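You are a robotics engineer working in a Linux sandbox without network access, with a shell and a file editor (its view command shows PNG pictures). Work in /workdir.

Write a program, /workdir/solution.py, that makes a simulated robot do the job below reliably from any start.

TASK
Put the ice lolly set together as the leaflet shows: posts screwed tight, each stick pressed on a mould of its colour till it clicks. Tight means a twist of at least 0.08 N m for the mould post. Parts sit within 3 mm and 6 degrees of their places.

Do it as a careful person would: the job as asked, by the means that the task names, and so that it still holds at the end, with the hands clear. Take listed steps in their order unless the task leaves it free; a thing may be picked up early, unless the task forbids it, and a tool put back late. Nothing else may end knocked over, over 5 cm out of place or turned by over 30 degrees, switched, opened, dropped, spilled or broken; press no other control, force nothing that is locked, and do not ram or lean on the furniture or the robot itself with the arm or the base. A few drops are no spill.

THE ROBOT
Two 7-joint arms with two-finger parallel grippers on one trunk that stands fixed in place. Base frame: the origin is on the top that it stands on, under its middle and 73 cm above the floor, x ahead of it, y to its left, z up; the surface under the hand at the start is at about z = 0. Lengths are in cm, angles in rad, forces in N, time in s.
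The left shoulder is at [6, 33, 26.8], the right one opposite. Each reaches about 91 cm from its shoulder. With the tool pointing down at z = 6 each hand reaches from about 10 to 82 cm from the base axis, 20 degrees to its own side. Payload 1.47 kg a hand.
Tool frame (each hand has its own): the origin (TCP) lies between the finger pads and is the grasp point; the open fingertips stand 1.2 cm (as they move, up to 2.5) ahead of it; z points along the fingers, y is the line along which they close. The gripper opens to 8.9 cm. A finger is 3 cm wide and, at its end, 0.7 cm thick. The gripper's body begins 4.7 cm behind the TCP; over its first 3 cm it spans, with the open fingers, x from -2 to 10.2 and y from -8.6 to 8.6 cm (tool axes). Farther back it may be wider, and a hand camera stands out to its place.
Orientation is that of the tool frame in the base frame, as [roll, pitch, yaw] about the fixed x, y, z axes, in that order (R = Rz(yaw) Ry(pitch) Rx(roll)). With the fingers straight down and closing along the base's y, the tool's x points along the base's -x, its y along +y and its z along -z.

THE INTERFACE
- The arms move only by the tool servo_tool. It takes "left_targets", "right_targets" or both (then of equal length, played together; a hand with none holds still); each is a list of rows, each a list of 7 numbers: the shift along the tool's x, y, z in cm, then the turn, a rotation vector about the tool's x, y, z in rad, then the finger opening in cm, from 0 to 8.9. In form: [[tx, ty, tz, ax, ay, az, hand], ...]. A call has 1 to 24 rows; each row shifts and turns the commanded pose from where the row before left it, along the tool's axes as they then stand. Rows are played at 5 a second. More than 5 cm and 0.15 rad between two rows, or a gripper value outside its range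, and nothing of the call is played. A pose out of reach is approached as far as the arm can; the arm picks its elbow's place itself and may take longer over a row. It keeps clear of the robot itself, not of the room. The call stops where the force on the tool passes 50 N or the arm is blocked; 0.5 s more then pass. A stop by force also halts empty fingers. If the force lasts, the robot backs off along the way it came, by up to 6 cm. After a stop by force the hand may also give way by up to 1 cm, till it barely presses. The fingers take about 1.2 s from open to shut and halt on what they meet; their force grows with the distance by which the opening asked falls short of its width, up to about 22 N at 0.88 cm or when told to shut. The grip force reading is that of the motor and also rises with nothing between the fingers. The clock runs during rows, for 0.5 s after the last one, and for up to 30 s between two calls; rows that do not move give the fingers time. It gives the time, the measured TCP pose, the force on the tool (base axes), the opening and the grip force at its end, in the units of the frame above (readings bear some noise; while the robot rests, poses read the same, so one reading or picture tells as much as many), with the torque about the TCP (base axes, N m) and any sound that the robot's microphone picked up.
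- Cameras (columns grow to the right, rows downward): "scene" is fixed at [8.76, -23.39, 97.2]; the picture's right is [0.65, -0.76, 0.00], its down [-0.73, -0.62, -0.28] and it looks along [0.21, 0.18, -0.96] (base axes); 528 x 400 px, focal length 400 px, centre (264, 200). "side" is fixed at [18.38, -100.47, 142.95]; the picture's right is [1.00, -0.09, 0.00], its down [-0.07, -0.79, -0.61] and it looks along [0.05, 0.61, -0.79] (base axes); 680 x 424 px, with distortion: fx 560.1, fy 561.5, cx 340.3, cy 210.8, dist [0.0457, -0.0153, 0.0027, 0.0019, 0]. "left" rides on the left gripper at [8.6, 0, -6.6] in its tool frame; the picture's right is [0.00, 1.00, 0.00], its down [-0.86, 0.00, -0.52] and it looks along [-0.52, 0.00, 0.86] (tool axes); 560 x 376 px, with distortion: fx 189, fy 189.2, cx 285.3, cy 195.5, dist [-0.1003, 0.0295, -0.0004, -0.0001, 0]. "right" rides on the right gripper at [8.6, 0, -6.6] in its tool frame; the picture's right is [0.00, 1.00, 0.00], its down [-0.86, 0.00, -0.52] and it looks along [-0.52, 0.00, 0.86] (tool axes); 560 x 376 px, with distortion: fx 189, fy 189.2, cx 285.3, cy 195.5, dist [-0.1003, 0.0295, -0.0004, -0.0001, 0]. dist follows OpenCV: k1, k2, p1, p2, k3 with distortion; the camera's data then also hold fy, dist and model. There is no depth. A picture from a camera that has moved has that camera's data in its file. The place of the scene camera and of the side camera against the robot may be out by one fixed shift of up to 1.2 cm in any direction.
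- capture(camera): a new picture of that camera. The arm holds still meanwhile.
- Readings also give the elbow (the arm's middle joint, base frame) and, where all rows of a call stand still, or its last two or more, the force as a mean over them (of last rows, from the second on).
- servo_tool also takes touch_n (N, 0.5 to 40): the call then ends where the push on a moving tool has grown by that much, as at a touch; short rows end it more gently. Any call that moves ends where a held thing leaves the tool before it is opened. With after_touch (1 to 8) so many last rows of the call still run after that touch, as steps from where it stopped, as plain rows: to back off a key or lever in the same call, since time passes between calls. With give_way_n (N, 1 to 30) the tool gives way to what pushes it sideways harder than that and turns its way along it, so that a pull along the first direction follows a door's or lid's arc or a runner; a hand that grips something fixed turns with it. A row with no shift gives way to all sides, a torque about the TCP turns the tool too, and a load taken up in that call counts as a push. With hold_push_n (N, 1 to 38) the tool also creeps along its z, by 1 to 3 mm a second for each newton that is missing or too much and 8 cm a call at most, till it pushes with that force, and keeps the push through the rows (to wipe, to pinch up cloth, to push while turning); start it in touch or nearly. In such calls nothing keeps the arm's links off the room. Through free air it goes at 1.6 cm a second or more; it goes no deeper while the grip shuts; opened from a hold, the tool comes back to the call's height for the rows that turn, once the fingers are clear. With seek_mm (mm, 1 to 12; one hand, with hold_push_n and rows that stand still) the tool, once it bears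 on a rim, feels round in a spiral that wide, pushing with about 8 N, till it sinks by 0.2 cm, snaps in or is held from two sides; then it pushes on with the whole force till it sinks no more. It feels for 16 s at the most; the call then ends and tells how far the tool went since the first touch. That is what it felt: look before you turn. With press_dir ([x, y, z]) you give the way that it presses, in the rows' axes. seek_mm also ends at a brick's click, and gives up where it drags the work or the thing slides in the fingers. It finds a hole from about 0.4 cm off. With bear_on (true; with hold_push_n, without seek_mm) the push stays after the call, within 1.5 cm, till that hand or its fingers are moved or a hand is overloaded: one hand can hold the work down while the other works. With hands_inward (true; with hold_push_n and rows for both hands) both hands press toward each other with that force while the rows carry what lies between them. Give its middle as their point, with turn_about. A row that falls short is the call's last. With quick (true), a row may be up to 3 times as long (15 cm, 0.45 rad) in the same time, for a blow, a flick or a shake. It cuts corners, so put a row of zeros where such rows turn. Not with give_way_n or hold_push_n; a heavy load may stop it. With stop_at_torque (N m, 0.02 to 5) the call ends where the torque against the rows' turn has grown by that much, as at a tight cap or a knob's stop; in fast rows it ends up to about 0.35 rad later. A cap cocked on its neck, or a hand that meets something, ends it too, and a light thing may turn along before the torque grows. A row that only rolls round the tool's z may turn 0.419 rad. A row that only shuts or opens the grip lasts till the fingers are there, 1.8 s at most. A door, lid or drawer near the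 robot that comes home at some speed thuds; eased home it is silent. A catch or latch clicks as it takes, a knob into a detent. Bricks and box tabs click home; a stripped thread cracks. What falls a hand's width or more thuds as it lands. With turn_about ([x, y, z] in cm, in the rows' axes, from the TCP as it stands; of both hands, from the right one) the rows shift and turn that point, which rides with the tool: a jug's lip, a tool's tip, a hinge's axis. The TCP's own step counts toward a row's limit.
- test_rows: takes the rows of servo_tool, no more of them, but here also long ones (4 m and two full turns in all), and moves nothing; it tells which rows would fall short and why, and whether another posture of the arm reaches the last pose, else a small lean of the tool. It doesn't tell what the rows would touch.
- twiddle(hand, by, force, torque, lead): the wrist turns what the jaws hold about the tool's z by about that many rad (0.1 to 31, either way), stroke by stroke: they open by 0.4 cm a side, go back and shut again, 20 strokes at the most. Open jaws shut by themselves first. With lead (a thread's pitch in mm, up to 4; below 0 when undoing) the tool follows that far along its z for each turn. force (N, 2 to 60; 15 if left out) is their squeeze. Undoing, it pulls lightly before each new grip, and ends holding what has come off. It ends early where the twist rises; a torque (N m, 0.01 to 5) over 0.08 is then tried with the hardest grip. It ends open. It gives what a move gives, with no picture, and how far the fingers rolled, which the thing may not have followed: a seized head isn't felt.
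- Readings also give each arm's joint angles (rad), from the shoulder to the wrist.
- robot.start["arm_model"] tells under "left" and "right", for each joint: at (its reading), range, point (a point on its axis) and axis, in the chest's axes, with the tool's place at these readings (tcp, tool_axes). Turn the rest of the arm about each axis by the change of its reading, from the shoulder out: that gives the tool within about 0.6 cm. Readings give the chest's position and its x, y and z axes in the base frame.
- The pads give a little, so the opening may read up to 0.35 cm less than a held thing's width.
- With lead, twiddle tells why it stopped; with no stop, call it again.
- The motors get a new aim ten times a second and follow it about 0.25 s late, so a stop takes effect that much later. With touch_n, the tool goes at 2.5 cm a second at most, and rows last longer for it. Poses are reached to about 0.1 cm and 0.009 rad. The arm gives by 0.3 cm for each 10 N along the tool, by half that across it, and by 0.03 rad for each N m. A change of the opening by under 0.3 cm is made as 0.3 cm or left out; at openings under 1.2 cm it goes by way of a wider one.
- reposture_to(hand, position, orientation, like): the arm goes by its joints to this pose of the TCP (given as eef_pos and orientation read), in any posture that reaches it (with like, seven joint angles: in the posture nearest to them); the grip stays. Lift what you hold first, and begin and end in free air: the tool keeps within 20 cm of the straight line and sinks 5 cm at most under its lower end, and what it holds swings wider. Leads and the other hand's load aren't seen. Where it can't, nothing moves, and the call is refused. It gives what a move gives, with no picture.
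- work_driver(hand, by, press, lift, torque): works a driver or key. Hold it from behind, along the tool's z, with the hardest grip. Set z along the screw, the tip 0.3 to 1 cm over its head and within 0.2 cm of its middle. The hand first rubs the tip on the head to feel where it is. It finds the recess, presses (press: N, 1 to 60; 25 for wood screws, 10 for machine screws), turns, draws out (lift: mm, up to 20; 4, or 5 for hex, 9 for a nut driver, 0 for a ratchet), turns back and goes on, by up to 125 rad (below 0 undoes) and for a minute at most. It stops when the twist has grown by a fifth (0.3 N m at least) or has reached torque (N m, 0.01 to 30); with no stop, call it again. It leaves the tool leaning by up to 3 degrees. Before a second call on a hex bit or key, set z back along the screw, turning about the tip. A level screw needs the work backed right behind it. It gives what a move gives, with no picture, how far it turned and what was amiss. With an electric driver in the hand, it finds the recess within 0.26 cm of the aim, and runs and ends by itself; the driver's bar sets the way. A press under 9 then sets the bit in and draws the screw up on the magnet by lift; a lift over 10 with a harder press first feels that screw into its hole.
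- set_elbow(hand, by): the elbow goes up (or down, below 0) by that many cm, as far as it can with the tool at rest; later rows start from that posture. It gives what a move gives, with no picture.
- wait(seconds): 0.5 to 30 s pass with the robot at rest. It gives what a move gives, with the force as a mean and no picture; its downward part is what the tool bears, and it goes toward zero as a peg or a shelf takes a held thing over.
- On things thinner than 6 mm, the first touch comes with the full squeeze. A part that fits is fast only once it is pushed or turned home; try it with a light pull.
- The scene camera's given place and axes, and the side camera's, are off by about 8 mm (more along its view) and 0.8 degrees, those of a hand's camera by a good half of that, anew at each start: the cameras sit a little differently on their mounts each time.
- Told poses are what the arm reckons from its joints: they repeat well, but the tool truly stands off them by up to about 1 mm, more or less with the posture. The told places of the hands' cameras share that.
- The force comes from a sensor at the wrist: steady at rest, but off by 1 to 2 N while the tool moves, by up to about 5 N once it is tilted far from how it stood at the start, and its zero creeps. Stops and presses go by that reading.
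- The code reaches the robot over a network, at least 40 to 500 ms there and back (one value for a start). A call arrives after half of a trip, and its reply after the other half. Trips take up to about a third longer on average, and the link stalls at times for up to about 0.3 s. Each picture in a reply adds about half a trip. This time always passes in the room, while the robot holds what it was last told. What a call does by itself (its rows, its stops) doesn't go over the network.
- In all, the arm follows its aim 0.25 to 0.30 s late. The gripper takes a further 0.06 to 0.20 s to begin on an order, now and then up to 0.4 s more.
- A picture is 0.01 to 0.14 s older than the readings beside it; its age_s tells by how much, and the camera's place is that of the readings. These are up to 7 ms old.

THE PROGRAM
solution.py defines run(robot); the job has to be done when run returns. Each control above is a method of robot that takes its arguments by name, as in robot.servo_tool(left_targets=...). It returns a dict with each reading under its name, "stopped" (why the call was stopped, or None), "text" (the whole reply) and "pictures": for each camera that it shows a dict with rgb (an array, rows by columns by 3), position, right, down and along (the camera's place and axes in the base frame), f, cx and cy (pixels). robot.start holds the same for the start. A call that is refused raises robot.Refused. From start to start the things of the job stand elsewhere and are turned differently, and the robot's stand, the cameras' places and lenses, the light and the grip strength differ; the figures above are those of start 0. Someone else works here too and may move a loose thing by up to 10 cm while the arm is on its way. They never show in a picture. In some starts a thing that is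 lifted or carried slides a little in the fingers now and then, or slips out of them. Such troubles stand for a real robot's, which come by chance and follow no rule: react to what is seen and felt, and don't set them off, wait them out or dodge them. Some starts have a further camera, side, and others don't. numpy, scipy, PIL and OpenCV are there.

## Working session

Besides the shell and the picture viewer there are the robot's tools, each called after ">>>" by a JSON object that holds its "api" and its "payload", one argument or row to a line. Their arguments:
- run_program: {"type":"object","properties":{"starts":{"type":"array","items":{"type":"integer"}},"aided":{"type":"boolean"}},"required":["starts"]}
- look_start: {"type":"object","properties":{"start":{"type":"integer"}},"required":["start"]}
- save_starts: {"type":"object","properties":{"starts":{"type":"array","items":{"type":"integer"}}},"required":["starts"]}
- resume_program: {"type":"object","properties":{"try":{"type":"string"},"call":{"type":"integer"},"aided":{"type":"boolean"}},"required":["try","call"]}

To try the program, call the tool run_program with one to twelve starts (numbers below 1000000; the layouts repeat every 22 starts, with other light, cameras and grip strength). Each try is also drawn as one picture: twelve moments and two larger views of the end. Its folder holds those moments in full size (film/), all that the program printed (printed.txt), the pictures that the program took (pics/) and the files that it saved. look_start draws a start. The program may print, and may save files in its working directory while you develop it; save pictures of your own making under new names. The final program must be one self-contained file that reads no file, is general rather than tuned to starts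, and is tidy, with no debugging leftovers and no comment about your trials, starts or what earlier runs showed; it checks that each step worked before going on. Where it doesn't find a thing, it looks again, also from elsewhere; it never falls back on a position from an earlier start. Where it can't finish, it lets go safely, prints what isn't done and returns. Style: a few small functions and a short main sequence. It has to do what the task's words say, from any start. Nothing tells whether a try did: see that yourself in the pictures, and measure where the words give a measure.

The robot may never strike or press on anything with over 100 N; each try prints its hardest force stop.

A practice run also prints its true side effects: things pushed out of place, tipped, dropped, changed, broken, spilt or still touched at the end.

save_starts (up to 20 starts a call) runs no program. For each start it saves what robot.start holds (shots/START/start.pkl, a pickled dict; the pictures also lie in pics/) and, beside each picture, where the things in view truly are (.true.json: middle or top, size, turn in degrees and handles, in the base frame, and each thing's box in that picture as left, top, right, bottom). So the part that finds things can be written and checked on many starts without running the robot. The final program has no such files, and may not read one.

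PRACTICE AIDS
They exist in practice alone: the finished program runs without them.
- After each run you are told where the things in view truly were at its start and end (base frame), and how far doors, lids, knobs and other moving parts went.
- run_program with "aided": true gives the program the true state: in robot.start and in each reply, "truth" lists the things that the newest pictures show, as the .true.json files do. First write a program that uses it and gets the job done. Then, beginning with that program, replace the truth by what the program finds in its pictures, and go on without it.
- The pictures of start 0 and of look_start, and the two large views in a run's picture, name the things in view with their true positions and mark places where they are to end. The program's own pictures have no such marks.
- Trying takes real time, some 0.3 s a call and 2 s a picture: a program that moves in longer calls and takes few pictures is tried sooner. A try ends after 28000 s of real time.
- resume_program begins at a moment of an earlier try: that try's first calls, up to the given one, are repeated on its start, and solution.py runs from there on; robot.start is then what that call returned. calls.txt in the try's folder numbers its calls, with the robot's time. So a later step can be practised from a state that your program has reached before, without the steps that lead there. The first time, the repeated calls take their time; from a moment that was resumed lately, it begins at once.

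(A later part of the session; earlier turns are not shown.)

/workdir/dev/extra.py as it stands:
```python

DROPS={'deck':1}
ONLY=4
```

```bash
cd /workdir; ls; ls src dev; wc -l src/*; cat dev/build.sh; cat dev/resume.sh; cat dev/sum.sh
```

```text
__pycache__
dev
old
pics
runs
shots
solution.py
src
start0
v
dev:
basepath.py
build.sh
cam0.py
data.py
droplab.py
drops.sh
e1.py
e10.py
e11.py
e12.py
e13.py
e2.py
e3.py
e4.py
e5.py
e6.py
e7.py
e8.py
e9.py
extra.py
fake.py
kin0.py
lib0.py
mont.py
probe_post.py
probe_press.py
resume.sh
s1.py
s10.py
s11.py
s12.py
s13.py
s14.py
s2.py
s3.py
s4.py
s5.py
s6.py
s7.py
s8.py
s9.py
shim.py
show.py
showp.py
sum.sh
surv.py
t1.py
t2.py
t3.py
t4.py
t5.py
t6.py
t7.py
tab.py
v1.py
v2.py
v3.py
v4.py
v5.py
v6.py
v7.py
v8.py
v9.py
vis.py
w1.py
w10.py
w11.py
w2.py
w3.py
w4.py
w5.py
w6.py
w7.py
w8.py
w9.py
watch.py

src:
a_base.py
b_vision.py
c_plan.py
d_bench.py
e_job.py
  281 src/a_base.py
  218 src/b_vision.py
   79 src/c_plan.py
  276 src/d_bench.py
  382 src/e_job.py
 1236 total
#!/bin/bash
# usage: build.sh [extra files appended after the program]
cd /workdir; cat src/a_base.py src/b_vision.py src/c_plan.py src/d_bench.py src/e_job.py "$@" > solution.py; python -m py_compile solution.py && wc -l solution.py
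#!/bin/bash
# dev/resume.sh <run folder> <call> [python lines]: builds solution.py with that saved state
cd /workdir
python3 - "$@" <<'PY'
import sys,base64
open('dev/extra.py','w').write('\n'+(f"STATE={base64.b64encode(open(f'runs/{sys.argv[1]}/state_{sys.argv[2]}.pkl','rb').read())!r}\n" if sys.argv[1]!='-' else '')+'\n'.join(sys.argv[3:])+'\n')
PY
dev/build.sh dev/shim.py dev/extra.py
#!/bin/bash
# short digest of a run's logs
for d in $(ls -d /workdir/runs/$1_* | sort -V); do echo "== $(basename $d) seeks $(grep -c SEEK $d/log.txt) tests $(grep -c TEST $d/log.txt) snaps $(grep -c 'HEARD.*snap' $d/log.txt) big $(grep -v calibrate $d/log.txt | grep -c BIG) screwed $(grep screwed $d/log.txt | awk '{print $2}' | paste -sd,) $(grep END $d/log.txt | cut -c1-70)"
grep -E "TROUBLE|DOUBT|REFUSED|STOP|HEARD|Error|LIES" $d/log.txt | grep -v -e "set_elbow reach" -e "heard: snap" | cut -c1-170 | head -${2:-8}; done
```

```bash
cd /workdir; cat src/a_base.py
```

```text
"""Puts the ice lolly set together: posts, deck, moulds, sticks.

Lengths are in cm, angles in rad, forces in N. A pose is a 4 x 4 matrix in the robot's base frame.
A part's own frame has its origin under its middle, x along its length and z up.
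"""
import functools
import itertools
from collections import namedtuple

import cv2
import numpy as np
from numpy.linalg import inv, norm
from scipy.spatial.transform import Rotation

# ------------------------------------------------------------------------------------ the set

# Each part is a few convex pieces, each piece a stack of rounded rectangles:
# (height, half length, half width, corner radius).
SHAPES = {
    'base': [[(0, 11.4, 5.55, 1.0), (1.0, 11.57, 5.8, 1.15)]],
    'post': [[(0, .95, .95, .94), (6.2, .95, .95, .94)], [(6.2, .48, .48, .47), (7.4, .35, .35, .34)]],
    'deck': [[(0, 11.4, 5.5, .05), (.4, 11.4, 5.5, .05)]],
    'mould': [[(0, 1.55, .7, .65), (6.0, 1.92, 1.1, 1.0)], [(6.0, 2.33, 1.3, 1.22), (6.3, 2.33, 1.3, 1.22)],
              [(6.3, 2.0, 1.1, .98), (8.4, 2.03, 1.12, .98)]],
    'stick': [[(0, .57, .15, .05), (5.6, .57, .15, .05)], [(5.65, 2.45, 1.33, 1.25), (6.05, 2.5, 1.38, 1.28)],
              [(6.05, .78, .39, .2), (10.2, .78, .39, .2)]],
}
# How a part is gripped: how far down it the fingertips reach, its width across and its width along.
GRIPS = {'post': (4.0, 1.9, 1.9), 'deck': (-1.0, 2.9, None), 'mould': (6.55, 2.3, 4.05), 'stick': (6.35, .8, 1.6)}
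SEAT_HEIGHTS = {'post': 0.8, 'deck': 7.0, 'mould': 1.4, 'stick': 4.2}
STUD_X, THREAD_PITCH, THREAD_ANGLE = 9.9, 0.2, 18.7
# The leaflet's view from above, with x pointing to the robot's left.
SLOTS = [(colour, x, y) for colour, x in (('orange', 5.6), ('yellow', 0), ('purple', -5.6)) for y in (2.6, -2.6)]

# ------------------------------------------------------------------------------------ geometry

UP = np.array([0., 0., 1.])
DOWNWARD = np.diag([1., -1., -1., 1.])
Box = namedtuple('Box', 'pose halves rounding owner', defaults=(0, None))


class Trouble(Exception):
    """A step did not work."""


def pose(position=(0, 0, 0), turn=(0, 0, 0)):
    matrix = np.eye(4)
    matrix[:3, :3] = cv2.Rodrigues(np.array(turn, float))[0]
    matrix[:3, 3] = position
    return matrix


def upright(position, yaw):
    return pose(position, (0, 0, yaw))


def tool_pose(position, heading, lean=(0, 0, 0)):
    """Fingers down, the camera to the side of heading, the whole then tipped by lean."""
    return pose(position, lean) @ upright((0, 0, 0), heading) @ DOWNWARD


def raised(matrix, height):
    return pose((0, 0, height)) @ matrix


def apply(matrix, points):
    return np.asarray(points) @ matrix[:3, :3].T + matrix[:3, 3]


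def yaw_of(matrix):
    return np.arctan2(matrix[1, 0], matrix[0, 0])


def wrap(angle):
    return (angle + np.pi) % (2 * np.pi) - np.pi


def drift(before, after):
    """How far a part has gone between two poses, a turn of 0.15 rad counting as 1 cm."""
    step = inv(before) @ after
    return norm(step[:3, 3]) + Rotation.from_matrix(step[:3, :3]).magnitude() / 0.15


def ring(height, half_length, half_width, radius, per_corner=5):
    angles = np.concatenate([np.linspace(0, np.pi / 2, per_corner) + k * np.pi / 2 for k in range(4)])
    corners = np.repeat([[1, 1], [-1, 1], [-1, -1], [1, -1]], per_corner, axis=0)
    flat = corners * [half_length - radius, half_width - radius] + radius * np.c_[np.cos(angles), np.sin(angles)]
    return np.c_[flat, np.full(len(flat), height)]


PIECES = {kind: [np.vstack([ring(*r) for r in piece]) for piece in shape] for kind, shape in SHAPES.items()}
# What is outlined in a picture: convex bodies (1) and holes (-1).
OUTLINES = {kind: [(piece, 1) for piece in pieces] for kind, pieces in PIECES.items()}
OUTLINES['deck'] = [(ring(.4, 11.4, 5.5, .02), 1)] + [(ring(.4, 2.05, 1.15, 1) + [x, y, 0], -1) for _, x, y in SLOTS]
OUTLINES['deck'] += [(ring(.4, .54, .54, .53) + [x, 0, 0], -1) for x in (STUD_X, -STUD_X)]


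class Part:
    def __init__(self, kind, colour, where=None, rack=0.0):
        self.kind, self.colour, self.pose = kind, colour, where
        self.rack = rack                # the top of the rack that it was found in
        self.placed = kind == 'base'

    def __str__(self):
        return f'{self.colour} {self.kind}'

    @property
    def position(self):
        return self.pose[:3, 3]

    @property
    def middle(self):
        return apply(self.pose, (0, 0, SHAPES[self.kind][-1][-1][0] / 2))

    @property
    def stands(self):
        """Whether it is upright; of the deck, whether it is borne clear of the table."""
        return self.points()[:, 2].min() > 1.7 if self.kind == 'deck' else self.pose[2, 2] > 0.99

    def points(self):
        return apply(self.pose, np.vstack(PIECES[self.kind]))

    def boxes(self):
        spans = [(piece.min(0), piece.max(0)) for piece in PIECES[self.kind]]
        return [Box(self.pose @ pose((low + high) / 2), (high - low) / 2, 0, self) for low, high in spans]


# ------------------------------------------------------------------------------------ the arms

WRIST = 24.7        # from the wrist's axis to the TCP


def tip_reach(opening):
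    """How far the fingertips stand ahead of the TCP; they swing forward as they close."""
    return np.sqrt(5.5 ** 2 - (opening / 2 - 0.9) ** 2) - 3.0


def hand_balls(opening):
    """The gripper as balls (x, y, z, radius) in the tool frame; the bulky parts have some room to spare."""
    tip, gap = tip_reach(opening), opening / 2
    finger = [(x, gap + .35, tip - .35, .35) for x in (-1.15, 0, 1.15)]
    finger += [(x, gap + .65, tip - back, .7) for x in (-.8, .8) for back in (1.6, 3, 4.2)]
    finger += [(0, gap + 1.8, tip - 5.6, 1.3), (0, 4.8 + opening / 3, -4.2 - opening / 4, 1.4),
               (0, 2.7, -5.8, 3.1), (0, 2, -9.5, 3.7), (-4.2, 1, -8.9, 2.3), (-4.2, 1, -10.2, 2.3)]
    middle = [(0, 0, -back, 5.0) for back in (14, 19, 25)] + [(8.9, 0, -7.2, 2.7), (5.5, 0, -10, 1.4)]
    return np.vstack([finger, np.array(finger) * [1, -1, 1, 1], middle])


class Arm:
    """One arm. It keeps count of the commanded pose, aim, since all rows are steps from that."""

    def __init__(self, robot, side):
        self.robot, self.side, self.sign = robot, side, 1 if side == 'left' else -1
        self.shoulder = np.array([6, 33 * self.sign, 26.8])
        self.mount, self.white = np.zeros(6), np.full(3, 150, np.float32)
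        self.load = self.held = self.source = None      # the part in the fingers, how it sits there, where it lay
        self.grasp = self.clicks = 0                    # the width of that part; how many clicks were heard
        self.read(robot.start)
        self.aim, self.opening = self.pose, min(self.width, 8.9)

    def read(self, reply):
        def value(name):
            return reply[f'{self.side}_{name}']
        self.pose = pose(value('eef_pos'), Rotation.from_euler('xyz', value('orientation')).as_rotvec())
        self.width, self.joints = value('grip_width'), value('joint angles')
        self.push, self.stopped, self.text = value('wrist_force')[2], reply['stopped'], reply['text']
        self.clicks += 'snap' in self.text

    @property
    def holds(self):
        return self.load is not None and abs(self.width - self.grasp) < 0.4

    def wrist(self, where):
        return where[:3, 3] - WRIST * where[:3, 2] - self.shoulder

    def fold(self, where):
        """How far the wrist is from the ring about the shoulder that the folded arm comes to."""
        wrist = self.wrist(where)
        return np.hypot(max(norm(wrist[:2]) - 7.6, 0), wrist[2])

    def polar(self, where):
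        """Radius, azimuth and height about the shoulder, the wrist's roll and the tool's lean."""
        axis = np.cross(where[:3, 2], UP)
        lean = axis * np.arctan2(norm(axis), -where[2, 2]) / max(norm(axis), 1e-9)
        (x, y, _), wrist = where[:3, 3] - self.shoulder, self.wrist(where)
        azimuth, plane = np.arctan2(y, x), np.arctan2(wrist[1], wrist[0])
        roll = wrap(yaw_of(pose(turn=-lean) @ where) - plane) + wrap(plane - azimuth)
        return np.array([np.hypot(x, y), azimuth, where[2, 3], roll, lean[0], lean[1]])

    def from_polar(self, radius, azimuth, height, roll=0, lean_x=0, lean_y=0):
        x, y = self.shoulder[:2] + radius * np.array([np.cos(azimuth), np.sin(azimuth)])
        return tool_pose((x, y, height), azimuth + roll, (lean_x, lean_y, 0))

    def parking(self):
        return self.from_polar(38, 0.95 * self.sign, 36, np.clip(self.polar(self.aim)[3], -1.6, 1.6))

    @property
    def parked(self):
        return norm((self.parking() - self.aim)[:3, 3]) < 5

    def route(self, stops, pace=4.0):
        """Poses a row apart: round the shoulder, the wrist turning the way that its last joint allows."""
        here, poses = self.polar(self.aim), []
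        here[3] += 2 * np.pi * np.round((self.sign * (self.joints[4] + self.joints[6]) - here[3]) / (2 * np.pi))
        for stop in stops:
            step = self.polar(stop) - here
            if abs(here[3] + step[3]) > 2.75:
                step[3] = wrap(step[3])
            length = norm([step[0], step[1] * max(here[0], here[0] + step[0]), step[2]])
            count = int(max(length / pace, (abs(step[1] + step[3]) + norm(step[4:])) / 0.14)) + 1
            poses += [self.from_polar(*(here + step * (k + 1) / count)) for k in range(count)] + [stop]
            here = here + step
        return poses

    def rows(self, poses):
        steps = [inv(a) @ b for a, b in zip([self.aim] + poses, poses)]
        return [[*map(float, step[:3, 3]), *map(float, Rotation.from_matrix(step[:3, :3]).as_rotvec()),
                 float(self.opening)] for step in steps]

    def can_follow(self, stops):
        poses = self.route(stops)
        rows = self.rows(poses[::-(len(poses) // 24 + 1)][::-1])
        return 'fall short' not in self.robot.test_rows(**{self.side + '_targets': rows})['text']

    def servo(self, poses, **options):
        self.read(self.robot.servo_tool(**{self.side + '_targets': self.rows(poses)}, **options))
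        halted = self.stopped or 'out of reach' in self.text
        self.aim = self.pose if halted or 'hold_push_n' in options else poses[-1]
        if self.load and not self.holds:
            raise Trouble(f'the {self.load} has slipped')
        return halted

    def play(self, poses, **options):
        """Runs through the poses and tells whether it ended early: by a stop that the options ask for, or the reach."""
        for first in range(0, len(poses), 24):
            if self.servo(poses[first:first + 24], **options):
                if self.stopped and not (options and ' asked' in self.stopped):
                    raise Trouble(f'the {self.side} arm was halted: {self.stopped}')
                return True
        return False

    def move(self, *stops, slack=0.6):
        for stop in stops:
            if self.play(self.route([stop])):
                self.shift_elbow(-5 if self.joints[3] > 3 else 20)      # a folded arm gets nearer with its elbow out
                self.play(self.route([stop]))
            miss = self.pose[:3, 3] - stop[:3, 3]
            if norm(miss) > slack:
                self.aim = self.pose
                raise Trouble(f'the {self.side} arm fell short by {norm(miss):.1f} cm')
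        self.aim = pose(0.3 * (self.pose - self.aim)[:3, 3]) @ self.aim

    def lower(self, depth, touch, step=0.5):
        """Goes straight down by depth, and tells whether it ended sooner, as at a push of touch newtons."""
        count = int(depth / step) + 1
        return self.play([raised(self.aim, -depth * (k + 1) / count) for k in range(count)], touch_n=touch)

    def seek(self, width_mm):
        """Feels round for the hole whose rim the part in the fingers bears on."""
        self.servo([self.aim] * 4, hold_push_n=12, seek_mm=width_mm, press_dir=(-self.aim[2, :3]).tolist())

    def grip(self, opening):
        self.opening = opening
        self.play([self.aim])

    def shift_elbow(self, by):
        self.read(self.robot.set_elbow(hand=self.side, by=by))
        self.aim = self.pose

    def settle(self, where):
        """Goes by the joints to this pose, in an ordinary elbow-up posture."""
        _, azimuth, _, roll, _, _ = self.polar(where)
        like = [-self.sign * azimuth, -0.3, 0, 2.0, 0, 1.3, self.sign * roll]
        self.read(self.robot.reposture_to(
            hand=self.side, position=where[:3, 3].tolist(), like=[float(q) for q in like],
            orientation=Rotation.from_matrix(where[:3, :3]).as_euler('xyz').tolist()))
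        self.aim = self.pose

    def balls(self, where=None, opening=None):
        balls = hand_balls(self.opening if opening is None else opening)
        return np.c_[apply(self.aim if where is None else where, balls[:, :3]), balls[:, 3]]
```

```bash
cd /workdir; cat src/b_vision.py src/c_plan.py
```

```text
# ------------------------------------------------------------------------------------ seeing

GRID = np.stack(np.meshgrid(np.arange(-12, 70, 0.5), np.arange(-95, 65, 0.5), indexing='ij'), -1)
SPHERE = np.array([p / norm(p) for p in itertools.product((-1, 0, 1), repeat=3) if any(p)])
# How far a fit may shift and turn a part (x, y, z, roll, pitch, yaw).
RESTING = np.array([2, 2, .02, .001, .001, .3])
ROUND = np.array([2, 2, .02, .001, .001, .001])
LOOSE = np.array([1, 1, .4, .1, .1, .3])


def ramp(value, low, high):
    return np.clip((value - low) / (high - low), 0, 1)


def likeness(rgb, colour):
    """How much each pixel looks like the colour, from 0 to 1; in rgb the deck's white is 1."""
    red, green, blue = rgb.transpose(2, 0, 1)
    total = red + green + blue + 0.1
    rosy, warm = (red - green) / total, ((red + green) / 2 - blue) / total
    if colour == 'white':
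        return 1.5 * np.minimum(rgb.min(2), 1.1)
    if colour == 'grey':
        return ramp(np.hypot(rosy, warm), 0.08, 0.03) * ramp(green - red, 0.09, 0.035) * ramp(total, 0.7, 1.1)
    if colour == 'blue':
        return ramp(-warm, 0.03, 0.13) * ramp(rosy, 0.02, -0.02)
    if colour == 'orange':
        return ramp(rosy - 0.55 * warm, 0, 0.08) * ramp(warm - 0.1 * rosy, 0, 0.06)
    if colour == 'yellow':
        return ramp(warm - 2.2 * rosy, 0, 0.14) * ramp(warm, 0.03, 0.13)
    return ramp(rosy, 0.01, 0.09) * ramp(0.8 * rosy - warm, -0.02, 0.08)


def sample(image, pixels):
    columns, rows = pixels.astype(np.float32).transpose(2, 0, 1)
    return cv2.remap(image, columns, rows, cv2.INTER_LINEAR)


class View:
    """A picture from a hand's camera. The arm keeps what is learnt of that camera's mount and colour cast."""

    def __init__(self, arm, picture, hands):
        axes = Rotation.from_matrix(np.transpose([picture['right'], picture['down'], picture['along']]))
        self.arm, self.picture, self.room, self.carried = arm, picture, None, arm.load.boxes() if arm.load else []
        self.told = pose(picture['position'], axes.as_rotvec())
        self.rgb, self.maps = cv2.GaussianBlur(picture['rgb'].astype(np.float32), (0, 0), 0.7), {}
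        self.light = np.log(self.rgb.sum(2) + 30)
        self.clear = np.zeros_like(self.light)
        self.clear[4:-4, 4:-4] = 1
        for ball in hands:
            surface = ball[:3] + (ball[3] + 0.15) * SPHERE
            surface = surface[apply(inv(self.eye), surface)[:, 2] > 0.5]
            if len(surface) > 13:
                cv2.fillConvexPoly(self.clear, cv2.convexHull(self.project(surface).astype(np.int32)), 0)

    @property
    def eye(self):
        return self.told @ pose(self.arm.mount[:3], self.arm.mount[3:])

    def project(self, points):
        local, lens = apply(inv(self.eye), points), self.picture
        x, y = np.clip(local[:, :2] / np.maximum(local[:, 2:], 0.01), -3, 3).T
        (k1, k2, p1, p2, k3), r2 = lens['dist'], x * x + y * y
        gain = 1 + r2 * (k1 + r2 * (k2 + r2 * k3)) + 2 * (p1 * y + p2 * x)
        bent = np.c_[x * gain + p2 * r2, y * gain + p1 * r2]
        return bent * (lens['f'], lens['fy']) + (lens['cx'] - 0.5, lens['cy'] - 0.5)

    def map(self, colour):
        key = (colour, *self.arm.white)
        if key not in self.maps:
            self.maps[key] = likeness(self.rgb / self.arm.white, colour).astype(np.float32)
        return self.maps[key]

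    def fall(self, colour, inner, outer):
        """How much more the inner pixels look like the colour than the outer ones."""
        fall = sample(self.map(colour), inner) - sample(self.map(colour), outer)
        if colour == 'grey':            # in glare a post differs from the table in brightness alone
            fall += np.minimum(2 * abs(sample(self.light, inner) - sample(self.light, outer)), 0.5)
        return fall

    def shows(self, pixels):
        return sample(self.clear, pixels[None])[0] > 0.99

    def outline(self, part):
        """The visible points of the part's outline (in its own frame), their pixels and outward normals."""
        points, ahead, signs, owners, sides = [], [], [], [], []
        for index, (corners, sign) in enumerate(OUTLINES[part.kind]):
            pixels = self.project(apply(part.pose, corners))
            loop = cv2.convexHull(pixels.astype(np.float32), returnPoints=False)[:, 0]
            loop = np.r_[loop, loop[0]]
            steps = np.diff(pixels[loop], axis=0)
            length = np.r_[0, np.cumsum(norm(steps, axis=1))]
            marks = np.linspace(0, length[-1], int(np.clip(length[-1] / 2.5, 8, 250)), endpoint=False)
            for store, at in ((points, marks), (ahead, marks + 0.2)):
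                store.append(np.transpose([np.interp(at, length, axis) for axis in corners[loop].T]))
            signs, owners = signs + [sign] * len(marks), owners + [index] * len(marks)
            sides.append((pixels[loop[:-1]], steps[:, ::-1] * [1, -1] / (norm(steps, axis=1)[:, None] + 1e-9)))
        points = np.vstack(points)
        world = apply(part.pose, points)
        pixels = self.project(world)
        along = self.project(apply(part.pose, np.vstack(ahead))) - pixels
        normals = along[:, ::-1] * [1, -1] * (signs / (norm(along, axis=1) + 1e-9))[:, None]
        keep = self.shows(pixels) & self.shows(pixels + 2 * normals) & (norm(along, axis=1) > 0)
        keep &= (world[:, 2] > part.rack) | (part.rack == 0)
        if part.kind == 'deck':         # edges whose wall is in view are unsharp
            keep &= ((self.project(world - 0.4 * part.pose[:3, 2]) - pixels) * normals).sum(1) < 0.4
        else:
            for index, (starts, outward) in enumerate(sides):
                keep &= np.equal(owners, index) | ((pixels @ outward.T - (starts * outward).sum(1)).max(1) > 0.5)
        keep[keep] = ~self.room.hides(self.eye[:3, 3], world[keep], part)
        return points[keep], pixels[keep], normals[keep]

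    def edges(self, part, reach):
        """Outline points, their normals, and the pixels up to reach away where the part's colour ends."""
        points, pixels, normals = self.outline(part)
        if not len(points):
            return points, normals, pixels
        steps, outward = np.arange(-reach - 0.5, reach + 0.6, 0.5), normals[:, None]
        line = pixels[:, None] + steps[:, None] * outward
        fall = sum(self.fall(part.colour, line - by * outward, line + by * outward) for by in (0.5, 1))
        best = np.argmax((fall * np.exp(-0.35 * (steps / reach) ** 2))[:, 1:-1], axis=1) + 1
        before, peak, after = (fall[np.arange(len(fall)), best + k] for k in (-1, 0, 1))
        offset = steps[best] + np.clip(0.25 * (before - after) / np.minimum(before + after - 2 * peak, -1e-6), -.5, .5)
        found = peak > 0.15
        return points[found], normals[found], (pixels + offset[:, None] * normals)[found]


def match(parts, views, share=1.0):
    """How sharply the parts' colours end along their outlines, or the faintest share of them: near 0 if not there."""
    falls = [np.zeros(15)]
    for view, part in itertools.product(views, parts):
        _, pixels, normals = view.outline(part)
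        if len(pixels):
            falls.append(view.fall(part.colour, pixels[None] - 1.8 * normals, pixels[None] + 1.8 * normals)[0])
    falls = np.sort(np.concatenate(falls))
    return falls[:int(share * len(falls))].mean()


def fit(parts, views, freedom, pivot=None, calibrate=None, reaches=(7, 4, 2.5, 2)):
    """Moves the parts as one, about pivot, till their outlines lie on the edges in the views.

    With calibrate (an arm), that arm's camera mount is fitted too. It returns the match."""
    pivot = pose(parts[0].middle) if pivot is None else pivot
    starts, mount = [inv(pivot) @ part.pose for part in parts], None if calibrate is None else calibrate.mount
    spread = np.r_[freedom, 0.5, [] if calibrate is None else [1, 1, 1, .015, .015, .015]]

    def misses(state, found):
        for part, start in zip(parts, starts):
            part.pose = pivot @ pose(state[:3], state[3:6]) @ start
        if calibrate is not None:
            calibrate.mount = mount + state[7:]
        return np.concatenate([[]] + [((view.project(apply(part.pose, points)) - pixels) * normals).sum(1) + state[6]
                                      for view, part, points, normals, pixels in found if len(points)])

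    state = np.zeros(len(spread))
    for reach in reaches:
        found = [(view, part, *view.edges(part, reach)) for view in views for part in parts]
        miss = misses(state, found)
        slope = np.transpose([misses(state + 1e-4 * nudge, found) - miss for nudge in np.eye(len(state))]) / 1e-4
        step = np.zeros(len(state))
        for scale in reach / np.array([1, 2, 3, 4, 4]):
            weighted = slope.T / (1 + ((miss + slope @ step) / scale) ** 2) ** 2
            step = -np.linalg.solve(weighted @ slope + np.diag(spread ** -2), weighted @ miss + state * spread ** -2)
        state = state + step
        misses(state, found)
    return match(parts, views)


@functools.cache
def probes(kind):
    """Points just inside a part, and points just outside it."""
    inside, outside = [], [[(x + dx, y, 0.4) for _, x, y in SLOTS for dx in (-1, 0, 1)]] if kind == 'deck' else []
    for piece in SHAPES[kind]:
        low, high = np.array(piece[0]), np.array(piece[-1])
        for level in np.linspace(high, low, int((high[0] - low[0]) / 1.5) + 1):
            for store, by in ((inside, -min(0.7, level[2])), (outside, 1.1)):
                corners = ring(level[0], *(level[1:3] + by), max(level[3] + by, 0), 2)
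                store += [corners + share * (np.roll(corners, 1, axis=0) - corners)
                          for share in np.arange(0, 1, 4 / max(4, 2 * level[1]))]
    return np.vstack(inside), np.vstack(outside)


def spots(like, views, allowed, count):
    """Where the views, laid over one another, look most like a part that rests like this one: scored guesses."""
    margin = 28

    @functools.cache
    def layer(height):
        points = np.c_[GRID.reshape(-1, 2), np.full(GRID.size // 2, height)]
        total, weight = 0, 0.3
        for view in views:
            pixels = view.project(points).reshape(GRID.shape)
            seen = sample(view.clear, pixels)
            total, weight = total + seen * sample(view.map(like.colour), pixels), weight + seen
        return np.pad(total / weight, margin)

    turns = np.arange(0, np.pi, np.pi / 36) if like.kind in ('base', 'deck') else np.arange(0, np.pi, np.pi / 12)
    poses = [upright((0, 0, 0), turn) @ like.pose for turn in turns]
    scores = np.zeros((len(poses), *GRID.shape[:2]), np.float32)
    for score, where in zip(scores, poses):
        for points, sign in zip(probes(like.kind), (1, -1)):
            points = apply(where, points)
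            points = points[points[:, 2] >= like.rack + 0.2 * (like.rack > 0)]
            for x, y, z in np.round(points * [2, 2, 1] + [margin, margin, 0]).astype(int):
                score += layer(z)[x:x + score.shape[0], y:y + score.shape[1]] * (sign / len(points))
    best = np.where(allowed, scores.max(0), -1)
    for _ in range(count):
        cell = np.unravel_index(best.argmax(), best.shape)
        where = pose((*GRID[cell], 0)) @ poses[scores[:, cell[0], cell[1]].argmax()]
        yield best[cell], Part(like.kind, like.colour, where, like.rack)
        best[norm(GRID - GRID[cell], axis=2) < 3] = -1


def nearest(views, part, count=5):
    """The closest views that have the part in them."""
    showing = [view for view in views if view.shows(view.project(part.middle[None]))[0]]
    return sorted(showing, key=lambda view: norm(view.eye[:3, 3] - part.middle))[:count]


# ------------------------------------------------------------------------------------ planning

FIXTURES = [Box(pose((0, 0, -50)), (300, 300, 50)),                                       # the table
            Box(pose((1, 0, 5.2)), (8.2, 3.5, 5.2)), Box(pose((-1, 0, 20)), (3, 3, 20))]  # the trunk
# The ways to vary a grip: a tilt of the tool in the plane of the pads, or a shift across the fingers.
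VARIANTS = [(0, 0), (0, 0.8), (0, -0.8), *((way * tilt, 0) for tilt in np.radians([10, 20, 32, 45, 58, 75, 90])
                                           for way in (1, -1))]


class Room:
    """Boxes that a hand has to keep clear of and that a camera cannot see through."""

    def __init__(self, boxes):
        frames, self.owners = inv([box.pose for box in boxes]), [box.owner for box in boxes]
        self.turns, self.shifts = frames[:, :3, :3].transpose(0, 2, 1), frames[:, None, :3, 3]
        self.halves = np.array([box.halves for box in boxes])[:, None]
        self.rounding = np.array([box.rounding for box in boxes])[:, None]

    def gaps(self, centres, radii=0):
        outside = np.maximum(np.abs(centres @ self.turns + self.shifts) - self.halves, 0)
        return (norm(outside, axis=2) - self.rounding).min(0) - radii

    def gap(self, balls):
        return self.gaps(balls[:, :3], balls[:, 3]).min()

    def hides(self, eye, points, part):
        """Which of the part's points lie behind something else, as seen from eye."""
        start = eye[None] @ self.turns + self.shifts
        way = (points - eye) @ self.turns + 1e-9
        middle, half = -start / way, (self.halves + self.rounding[..., None] * 0.9) / np.abs(way)
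        enter, leave = (middle - half).max(2), (middle + half).min(2)
        others = [owner is not part for owner in self.owners]
        return ((0 < enter) & (enter < np.minimum(leave, 0.995)))[others].any(0)


def holds_on(kind, stands):
    """Where the middle between the fingertips may be on a part, in its frame, with the width there and a cost."""
    lowest, across, along = GRIPS[kind]
    lowest = 0.15 if kind == 'deck' and not stands else lowest      # the base's rim may lie right under it
    count = 12 if kind == 'post' else 4
    straight = kind == 'deck' or (kind == 'post' and stands)
    for turn, (pitch, shift) in itertools.product(range(count), VARIANTS[:1] if straight else VARIANTS):
        width, heading = along if turn % 2 else across, 2 * np.pi * turn / count
        height = lowest + 1.5 * (np.cos(pitch) + abs(np.sin(pitch)))
        if width is not None:
            tips = tool_pose((0, 0, height), heading) @ pose(turn=(0, pitch, 0)) @ pose((shift, 0, 1.5))
            yield tips, width, abs(shift) + 0.5 * (width != across)
        if kind == 'post' and not stands and pitch == 0:        # by its two ends
            for way in (1, -1):
                yield upright((0, 0, 3.7), heading) @ pose(turn=(way * np.pi / 2, 0, 0)) @ pose((shift, 0, .8)), 7.4, 3


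def grasps(part):
    """Tool poses that would grip the part, each with the width between the pads and a cost."""
    floor = 0 if part.stands else part.points()[:, 2].min()
    for tips, width, cost in holds_on(part.kind, part.stands):
        tips = part.pose @ tips
        if tips[2, 2] < -0.5 and abs(tips[2, 1]) < 0.3:
            corner = apply(tips, [(x, y, 0) for x in (-1.5, 1.5) for y in (-width / 2, width / 2)])[:, 2].min()
            tool = raised(tips, max(0, floor + 0.15 - corner)) @ pose((0, 0, -tip_reach(width)))
            yield tool, width, cost + 2 * np.arccos(min(-tool[2, 2], 1))


def core(part):
    """Points along the part's axis."""
    return apply(part.pose, np.outer(np.linspace(0.5, SHAPES[part.kind][-1][-1][0] - 0.5, 8), UP))


def strain(arm, tool, opening, room):
    """The cost of a tool pose: small where there is room and the joints are far from their ends."""
    wrist = arm.wrist(tool)
    stretch, fold = norm(wrist + 6 * UP), arm.fold(tool)
    if tool[2, 2] > -0.5 or stretch > 70.5 or fold < 10.5 or norm(wrist[:2]) < 13.5:
        return np.inf
    gap, to_other_shoulder = room.gap(arm.balls(tool, opening)), norm(tool[:2, 3] - arm.shoulder[:2] * [1, -1])
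    excess = [0.4 - gap, stretch - 65, 13.5 - fold, abs(arm.polar(tool)[3]) - 2.4, 28 - to_other_shoulder]
    return np.maximum(excess, 0) @ [2, 0.3, 0.5, 3, 0.3] if gap > 0.05 else np.inf
```

```bash
cd /workdir; cat src/d_bench.py
```

```text
# ------------------------------------------------------------------------------------ finding the parts

def lying(height, tilt, half_length):
    """The rests of a part on its side, its top to either end."""
    rest = pose((0, half_length, height), (np.pi / 2 + tilt, 0, 0))
    return [(rest, 0), (upright((0, 0, 0), np.pi) @ rest, 0)]


# The ways in which a loose part may rest, each with the top of the rack that it then stands in.
RESTS = {'deck': [(pose((0, 0, height)), 0) for height in (2, 1, 0)], 'post': [(pose(), 0), *lying(.95, 0, 3.7)],
         'mould': [(pose((0, 0, .6)), 3.0), (pose(), 0), *lying(.7, -.1, 4.2)],
         'stick': [(pose((0, 0, .8)), 5.8), *lying(2.75, .23, 5.0)]}
# How a part that is let go of at its seat may stick there, seen from the seat.
CAUGHT = {'post': [pose((0, 0, .4)), *(upright((0, 0, .6), yaw) @ pose(turn=(.4, 0, 0)) for yaw in range(6))],
          'deck': [pose()], 'mould': [pose()], 'stick': [pose((0, 0, height)) for height in (0, 1.1, 2.2, 3.3)]}
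SEEN = 0.3      # the least match of a part that is really there


def grade(parts, views, freedom, **options):
    """Fits the parts, and tells how surely they are there: a wrong guess is faint along a part of its outline."""
    quality = fit(parts, views, freedom, **options)
    return quality + 2 * match(parts, views, 0.5) if quality > SEEN else -np.inf


def screen(views, parts):
    """Tells the views which parts may hide others."""
    boxes = FIXTURES[1:] + [box for part in parts for box in part.boxes()]
    for view in views:
        view.room = Room(boxes + view.carried)


class Bench:
    """What is known of the table, and how the arms get about over it."""

    def __init__(self, robot):
        self.robot = robot
        self.arms = self.left, self.right = Arm(robot, 'left'), Arm(robot, 'right')
        self.base, self.deck = Part('base', 'blue'), Part('deck', 'white')
        coloured = [Part(kind, colour) for kind in ('mould', 'stick') for colour, _, _ in SLOTS]
        self.parts = [self.base, self.deck, *coloured, Part('post', 'grey'), Part('post', 'grey')]
        self.centre, self.leaflet_foot, self.furniture, self.neighbour = None, None, [], []
        self.sights = []            # the views of the set since it was last touched
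        self.pending = None         # the part last taken up and the seat that it was meant for
        self.surveyed = self.steadying = False

    def other(self, arm):
        return self.right if arm is self.left else self.left

    @property
    def deck_astray(self):
        return bool(self.pending) and self.pending[0] is self.deck and not self.deck.placed

    def built(self):
        return [part for part in self.parts if part.placed]

    def loose(self, kind):
        return [part for part in self.parts if part.kind == kind and not part.placed]

    def seats(self, part):
        """The part's free places, turned in each way that it may sit there, in the base's frame."""
        places = {'post': [(STUD_X, 0), (-STUD_X, 0)], 'deck': [(0, 0)]}.get(part.kind)
        places = places or [(x, y) for colour, x, y in SLOTS if colour == part.colour]
        taken = [apply(inv(self.base.pose), p.position)[:2] for p in self.built() if p.kind == part.kind]
        turns = 6 if part.kind == 'post' else 2
        return [upright((*place, SEAT_HEIGHTS[part.kind]), 2 * np.pi * turn / turns)
                for place in places if all(norm(other - place) > 2 for other in taken) for turn in range(turns)]

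    def found(self):
        return [part for part in self.parts if part.pose is not None]

    def obstacles(self, arm, without=(), own_column=True):
        other = self.other(arm)
        boxes = FIXTURES + self.furniture + self.neighbour
        boxes += [box for part in self.found() if part not in without for box in part.boxes()]
        boxes.append(Box(pose(other.shoulder * [1, 1, .5]), (0, 0, 16), 4.8))
        if self.leaflet_foot is not None:
            boxes.append(Box(pose(self.leaflet_foot, (0, 0.66, 0)) @ pose((5, 0, 17)), (5, 24, 17)))
        if own_column:
            boxes.append(Box(pose(arm.shoulder * [1, 1, .5]), (0, 0, 16), 7))
        if self.steadying and arm is self.right:
            boxes += [Box(pose(ball[:3]), (0, 0, 0), ball[3] - 0.3) for ball in other.balls()]
        return boxes

    def room(self, arm, *without, own_column=True):
        return Room(self.obstacles(arm, without, own_column))

    def clearings(self, part):
        """The emptiest spots of the table."""
        room, spots = Room(self.obstacles(self.right, [part])[1:]), []
        cells = [self.centre * [1, 1, 0] + (x, y, 0) for x in range(-24, 7, 2) for y in range(-26, 27, 2)]
        cells = [cell for cell in cells if all(norm((cell - arm.shoulder)[:2]) > 25 for arm in self.arms)]
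        for gap, *cell in sorted(np.c_[room.gaps(np.array(cells)), cells].tolist(), reverse=True):
            if gap > 4.5 and all(norm(np.subtract(cell, spot)) > 7 for spot in spots):
                spots.append(cell)
        return spots[:4]

    def travel(self, arm, goal):
        """Goes up, across and down to the goal, as low as leaves room for the hand and its load."""
        room, tried = self.room(arm, arm.load, own_column=False), []
        cargo = np.zeros((0, 3)) if arm.load is None else apply(arm.held, np.vstack(PIECES[arm.load.kind]))
        for height in np.arange(min(arm.aim[2, 3], goal[2, 3], 39), 40, 1.5):
            ends = [raised(end, max(0, height - end[2, 3])) for end in (arm.aim, goal)]
            way = arm.route(ends, 2.5)[len(arm.route(ends[:1], 2.5)) - 1:]
            gap = min(room.gap(np.vstack([arm.balls(p), np.c_[apply(p, cargo), np.zeros(len(cargo))]])) for p in way)
            tried.append((min(gap, 0.9) - 0.005 * height, ends))
            if gap > 0.9:
                break
        stops = [arm.aim, *max(tried, key=lambda entry: entry[0])[1], goal]
        arm.move(*[b for a, b in zip(stops, stops[1:]) if not np.allclose(a, b)] or [goal])

    def park(self, arm):
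        try:
            if not arm.parked:
                self.travel(arm, arm.parking())
        except Trouble:         # a folded arm cannot rise on the spot, but can on its way out
            arm.move(arm.parking())
        if abs(arm.joints[2]) > 0.3:
            arm.settle(arm.parking())

    def make_way(self, arm):
        if not self.steadying:
            self.park(self.other(arm))

    def look(self, arm, where=None):
        if where is not None:
            self.travel(arm, where)
        if arm.load:
            arm.load.pose = arm.pose @ arm.held
        hands = arm.balls(arm.pose, min(arm.width, 8.9))[:-2]
        if self.steadying:
            hands = np.vstack([hands, self.other(arm).balls()])
        view = View(arm, self.robot.capture(camera=arm.side)['pictures'][arm.side], hands)
        screen([view], self.found())
        return view

    def survey(self):
        """Looks the table over and finds all parts; from the second time on, it looks from more places."""
        views, stations = [], [(33, 38), (23, 30), (42, 30)] if self.surveyed else [(33, 38)]
        self.surveyed = True
        for arm, ys in ((self.left, (22, 2)), (self.right, (-48, -22))):
            self.make_way(arm)
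            arm.opening = 8.9
            views += [self.look(arm, tool_pose((x, y, z), 0)) for y in ys for x, z in stations]
        if self.centre is None:
            views += self.calibrate(views)
        self.find_all(views)

    def calibrate(self, views):
        """Finds the deck, and learns each camera's mount and colour cast from close views of it."""
        for arm in self.arms:
            arm.mount = np.zeros(6)
            arm.white[:] = 1.6 * np.median([np.median(view.rgb[:200]) for view in views if view.arm is arm])
        deck, close = self.deck, []
        by_arm = {arm: [view for view in views if view.arm is arm] for arm in self.arms}
        guesses = [guess for _, guess in spots(Part('deck', 'white', *RESTS['deck'][0]), views, True, 5)]
        deck.pose = max(guesses, key=lambda guess: sum(fit([guess], own, RESTING) for own in by_arm.values())).pose
        self.furniture = [Box(deck.pose @ pose((x, 0, -1)), (1, 5, 1)) for x in (-7.8, 7.8)]        # the deck's rest
        self.furniture.append(Box(deck.pose @ pose((0, 0, -1.7)), (7.8, .6, .3)))
        self.leaflet_foot = deck.position * [1, 1, 0] + [7.5, 0, 0]
        for arm in self.arms[::-1]:
            self.make_way(arm)
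            fit([deck], by_arm[arm], RESTING)
            own = [self.look(arm, where) for where in self.round_deck(arm)]
            if fit([deck], own, RESTING * [1, 1, .1, 1, 1, 1], calibrate=arm, reaches=(14, 9, 6, 3, 2, 2)) < 0.45:
                raise Trouble('the deck is not found')
            line = apply(deck.pose, [(x, 0, 0.4) for x in np.linspace(-8, 8, 30)])
            arm.white = np.median(np.vstack([sample(view.rgb, view.project(line)[None])[0] for view in own]), 0)
            close += own
        self.centre = deck.position
        return close

    def round_deck(self, arm):
        azimuth = arm.polar(self.deck.pose @ DOWNWARD)[1]
        for roll, side, height in ((-1.6, 0, 15), (0, 4, 17), (1.6, 0, 15), (0.4, -6, 13)):
            spot = apply(upright(self.deck.position, azimuth + roll), (-3, side, height))
            radius, *rest = arm.polar(tool_pose(spot, azimuth + roll))
            yield arm.from_polar(min(radius, 66), *rest)

    def find_all(self, views):
        if self.deck_astray:        # it may hide the base
            screen(views, [])
            self.find([self.deck], views, [])
        known = self.find_set(views)
        for _, group in itertools.groupby([part for part in self.parts if not part.placed], str):
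            group = list(group)
            screen(views, known)
            self.find(group, views, known)
            known += group
        for kind in ('mould', 'stick'):
            self.note_rack([part for part in self.loose(kind) if part.rack])
        for part in self.parts:     # the leaflet leans behind the deck, and behind whatever has rolled up to it
            if not part.stands:
                self.leaflet_foot[0] = np.clip(part.points()[:, 0].max() + 2, self.leaflet_foot[0], self.centre[0] + 13)
        if not self.neighbour:      # someone else's things stand to the left of the moulds
            edge = max(part.position[1] for part in self.loose('mould')) + 14
            self.neighbour = [Box(pose((40, edge + 30, 10)), (40, 30, 10))]
        self.sights = []

    def vacant(self, known, depth):
        """The cells of the grid that are in front of the leaflet and not taken by a known part."""
        allowed = (abs(GRID[..., 1] - self.centre[1]) < 50) & (GRID[..., 0] < self.centre[0] + depth)
        allowed &= norm(abs(GRID - [6, 0]) - [0, 33], axis=2) > 8.5         # the feet of the arms
        for part in known:
            if part is not self.base:
                local = (GRID - part.middle[:2]) @ part.pose[:2, :2] if part is self.deck else GRID - part.middle[:2]
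                allowed &= (abs(local) > ((12, 6) if part is self.deck else 2.2)).any(2)
        return allowed

    def guesses(self, group, views, known):
        """Where these like parts may be: as before, or anywhere; after a mishap also on their side or in a seat."""
        kind, colour = group[0].kind, group[0].colour
        yield from ((0.6, Part(kind, colour, part.pose, part.rack)) for part in group if part.pose is not None)
        for rest in RESTS[kind] if self.pending else RESTS[kind][:1]:
            like = Part(kind, colour, *rest)
            allowed = self.vacant(known, 5 if like.stands and kind != 'post' else 10)
            for score, guess in spots(like, views, allowed, 10 if self.pending else 4):
                in_tray = (abs(apply(inv(self.base.pose), guess.middle)[:2]) < (11, 5.3)).all()
                yield score, Part(kind, colour, raised(guess.pose, 0.4 * in_tray), guess.rack)
        if self.pending and self.pending[0] in group:
            yield from ((0.6, Part(kind, colour, self.base.pose @ self.pending[1] @ rest)) for rest in CAUGHT[kind])

    def find(self, group, views, known):
        ranked, askew = [], self.deck_astray and self.deck in group
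        for score, guess in self.guesses(group, views, known):
            freedom = LOOSE if askew or not guess.stands else RESTING
            score += grade([guess], nearest(views, guess), freedom, reaches=(9, 5, 3, 2) if askew else (5, 3, 2))
            ranked += [(score, guess)] if score > -np.inf else []
        for part in group:
            if not ranked:
                raise Trouble(f'a {part} is not found')
            best = max(ranked, key=lambda entry: entry[0])[1]
            part.pose, part.rack = best.pose, best.rack
            ranked = [entry for entry in ranked if norm((entry[1].middle - best.middle)[:2]) > 3.5]

    def note_rack(self, parts):
        """Parts in one rack are turned alike; the rack round each of them is in the way from now on."""
        yaw = np.angle(sum(np.exp(2j * yaw_of(part.pose)) for part in parts)) / 2
        for part in parts:
            part.pose = upright(part.position, yaw)
            self.furniture.append(Box(upright((*part.position[:2], part.rack / 2), yaw), (3.4, 2.4, part.rack / 2)))

    def find_set(self, views):
        """Finds what is built so far, which may have been moved as a whole, and returns its parts."""
        built, top = self.built(), self.deck if self.deck.placed else self.base
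        rest = pose((0, 0, SEAT_HEIGHTS['deck'] if self.deck.placed else 0))
        facing, ranked = np.pi / 2 if top.pose is None else yaw_of(top.pose), []

        def put(where):
            for part in built:
                part.pose = part.pose if part is top else where @ inv(top.pose) @ part.pose
            top.pose = where
            screen(views, built + [self.deck])

        guesses = [guess.pose for _, guess in spots(Part(top.kind, top.colour, rest), views, self.vacant([], 6.5), 3)]
        for guess in [top.pose] * (top.pose is not None) + guesses:
            put(upright(guess[:3, 3], facing + wrap(2 * (yaw_of(guess) - facing)) / 2))
            ranked.append((grade(built, nearest(views, top) or views, RESTING), top.pose))
        score, where = max(ranked, key=lambda entry: entry[0])
        put(where)
        if score == -np.inf:
            raise Trouble(f'the {top} is not found')
        return built

    def track(self, view):
        """Follows what is built so far in a new view, in doubt also from higher up. Tells whether it stayed put."""
        built, before = self.built(), self.base.pose
        fit(built, [view], RESTING, reaches=(12, 7, 4, 2.5, 2))
        if match(built, [view], 1 / 3) < (0.07 if self.deck.placed else 0.25):
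            self.find_set([view, self.look(view.arm, raised(view.arm.aim, 14))])
        screen([view], self.found())
        stayed = drift(before, self.base.pose) < 0.7
        self.sights = [view] + (self.sights[:2] if stayed else [])
        fit(built, self.sights, RESTING, reaches=(3, 2))
        return stayed
```

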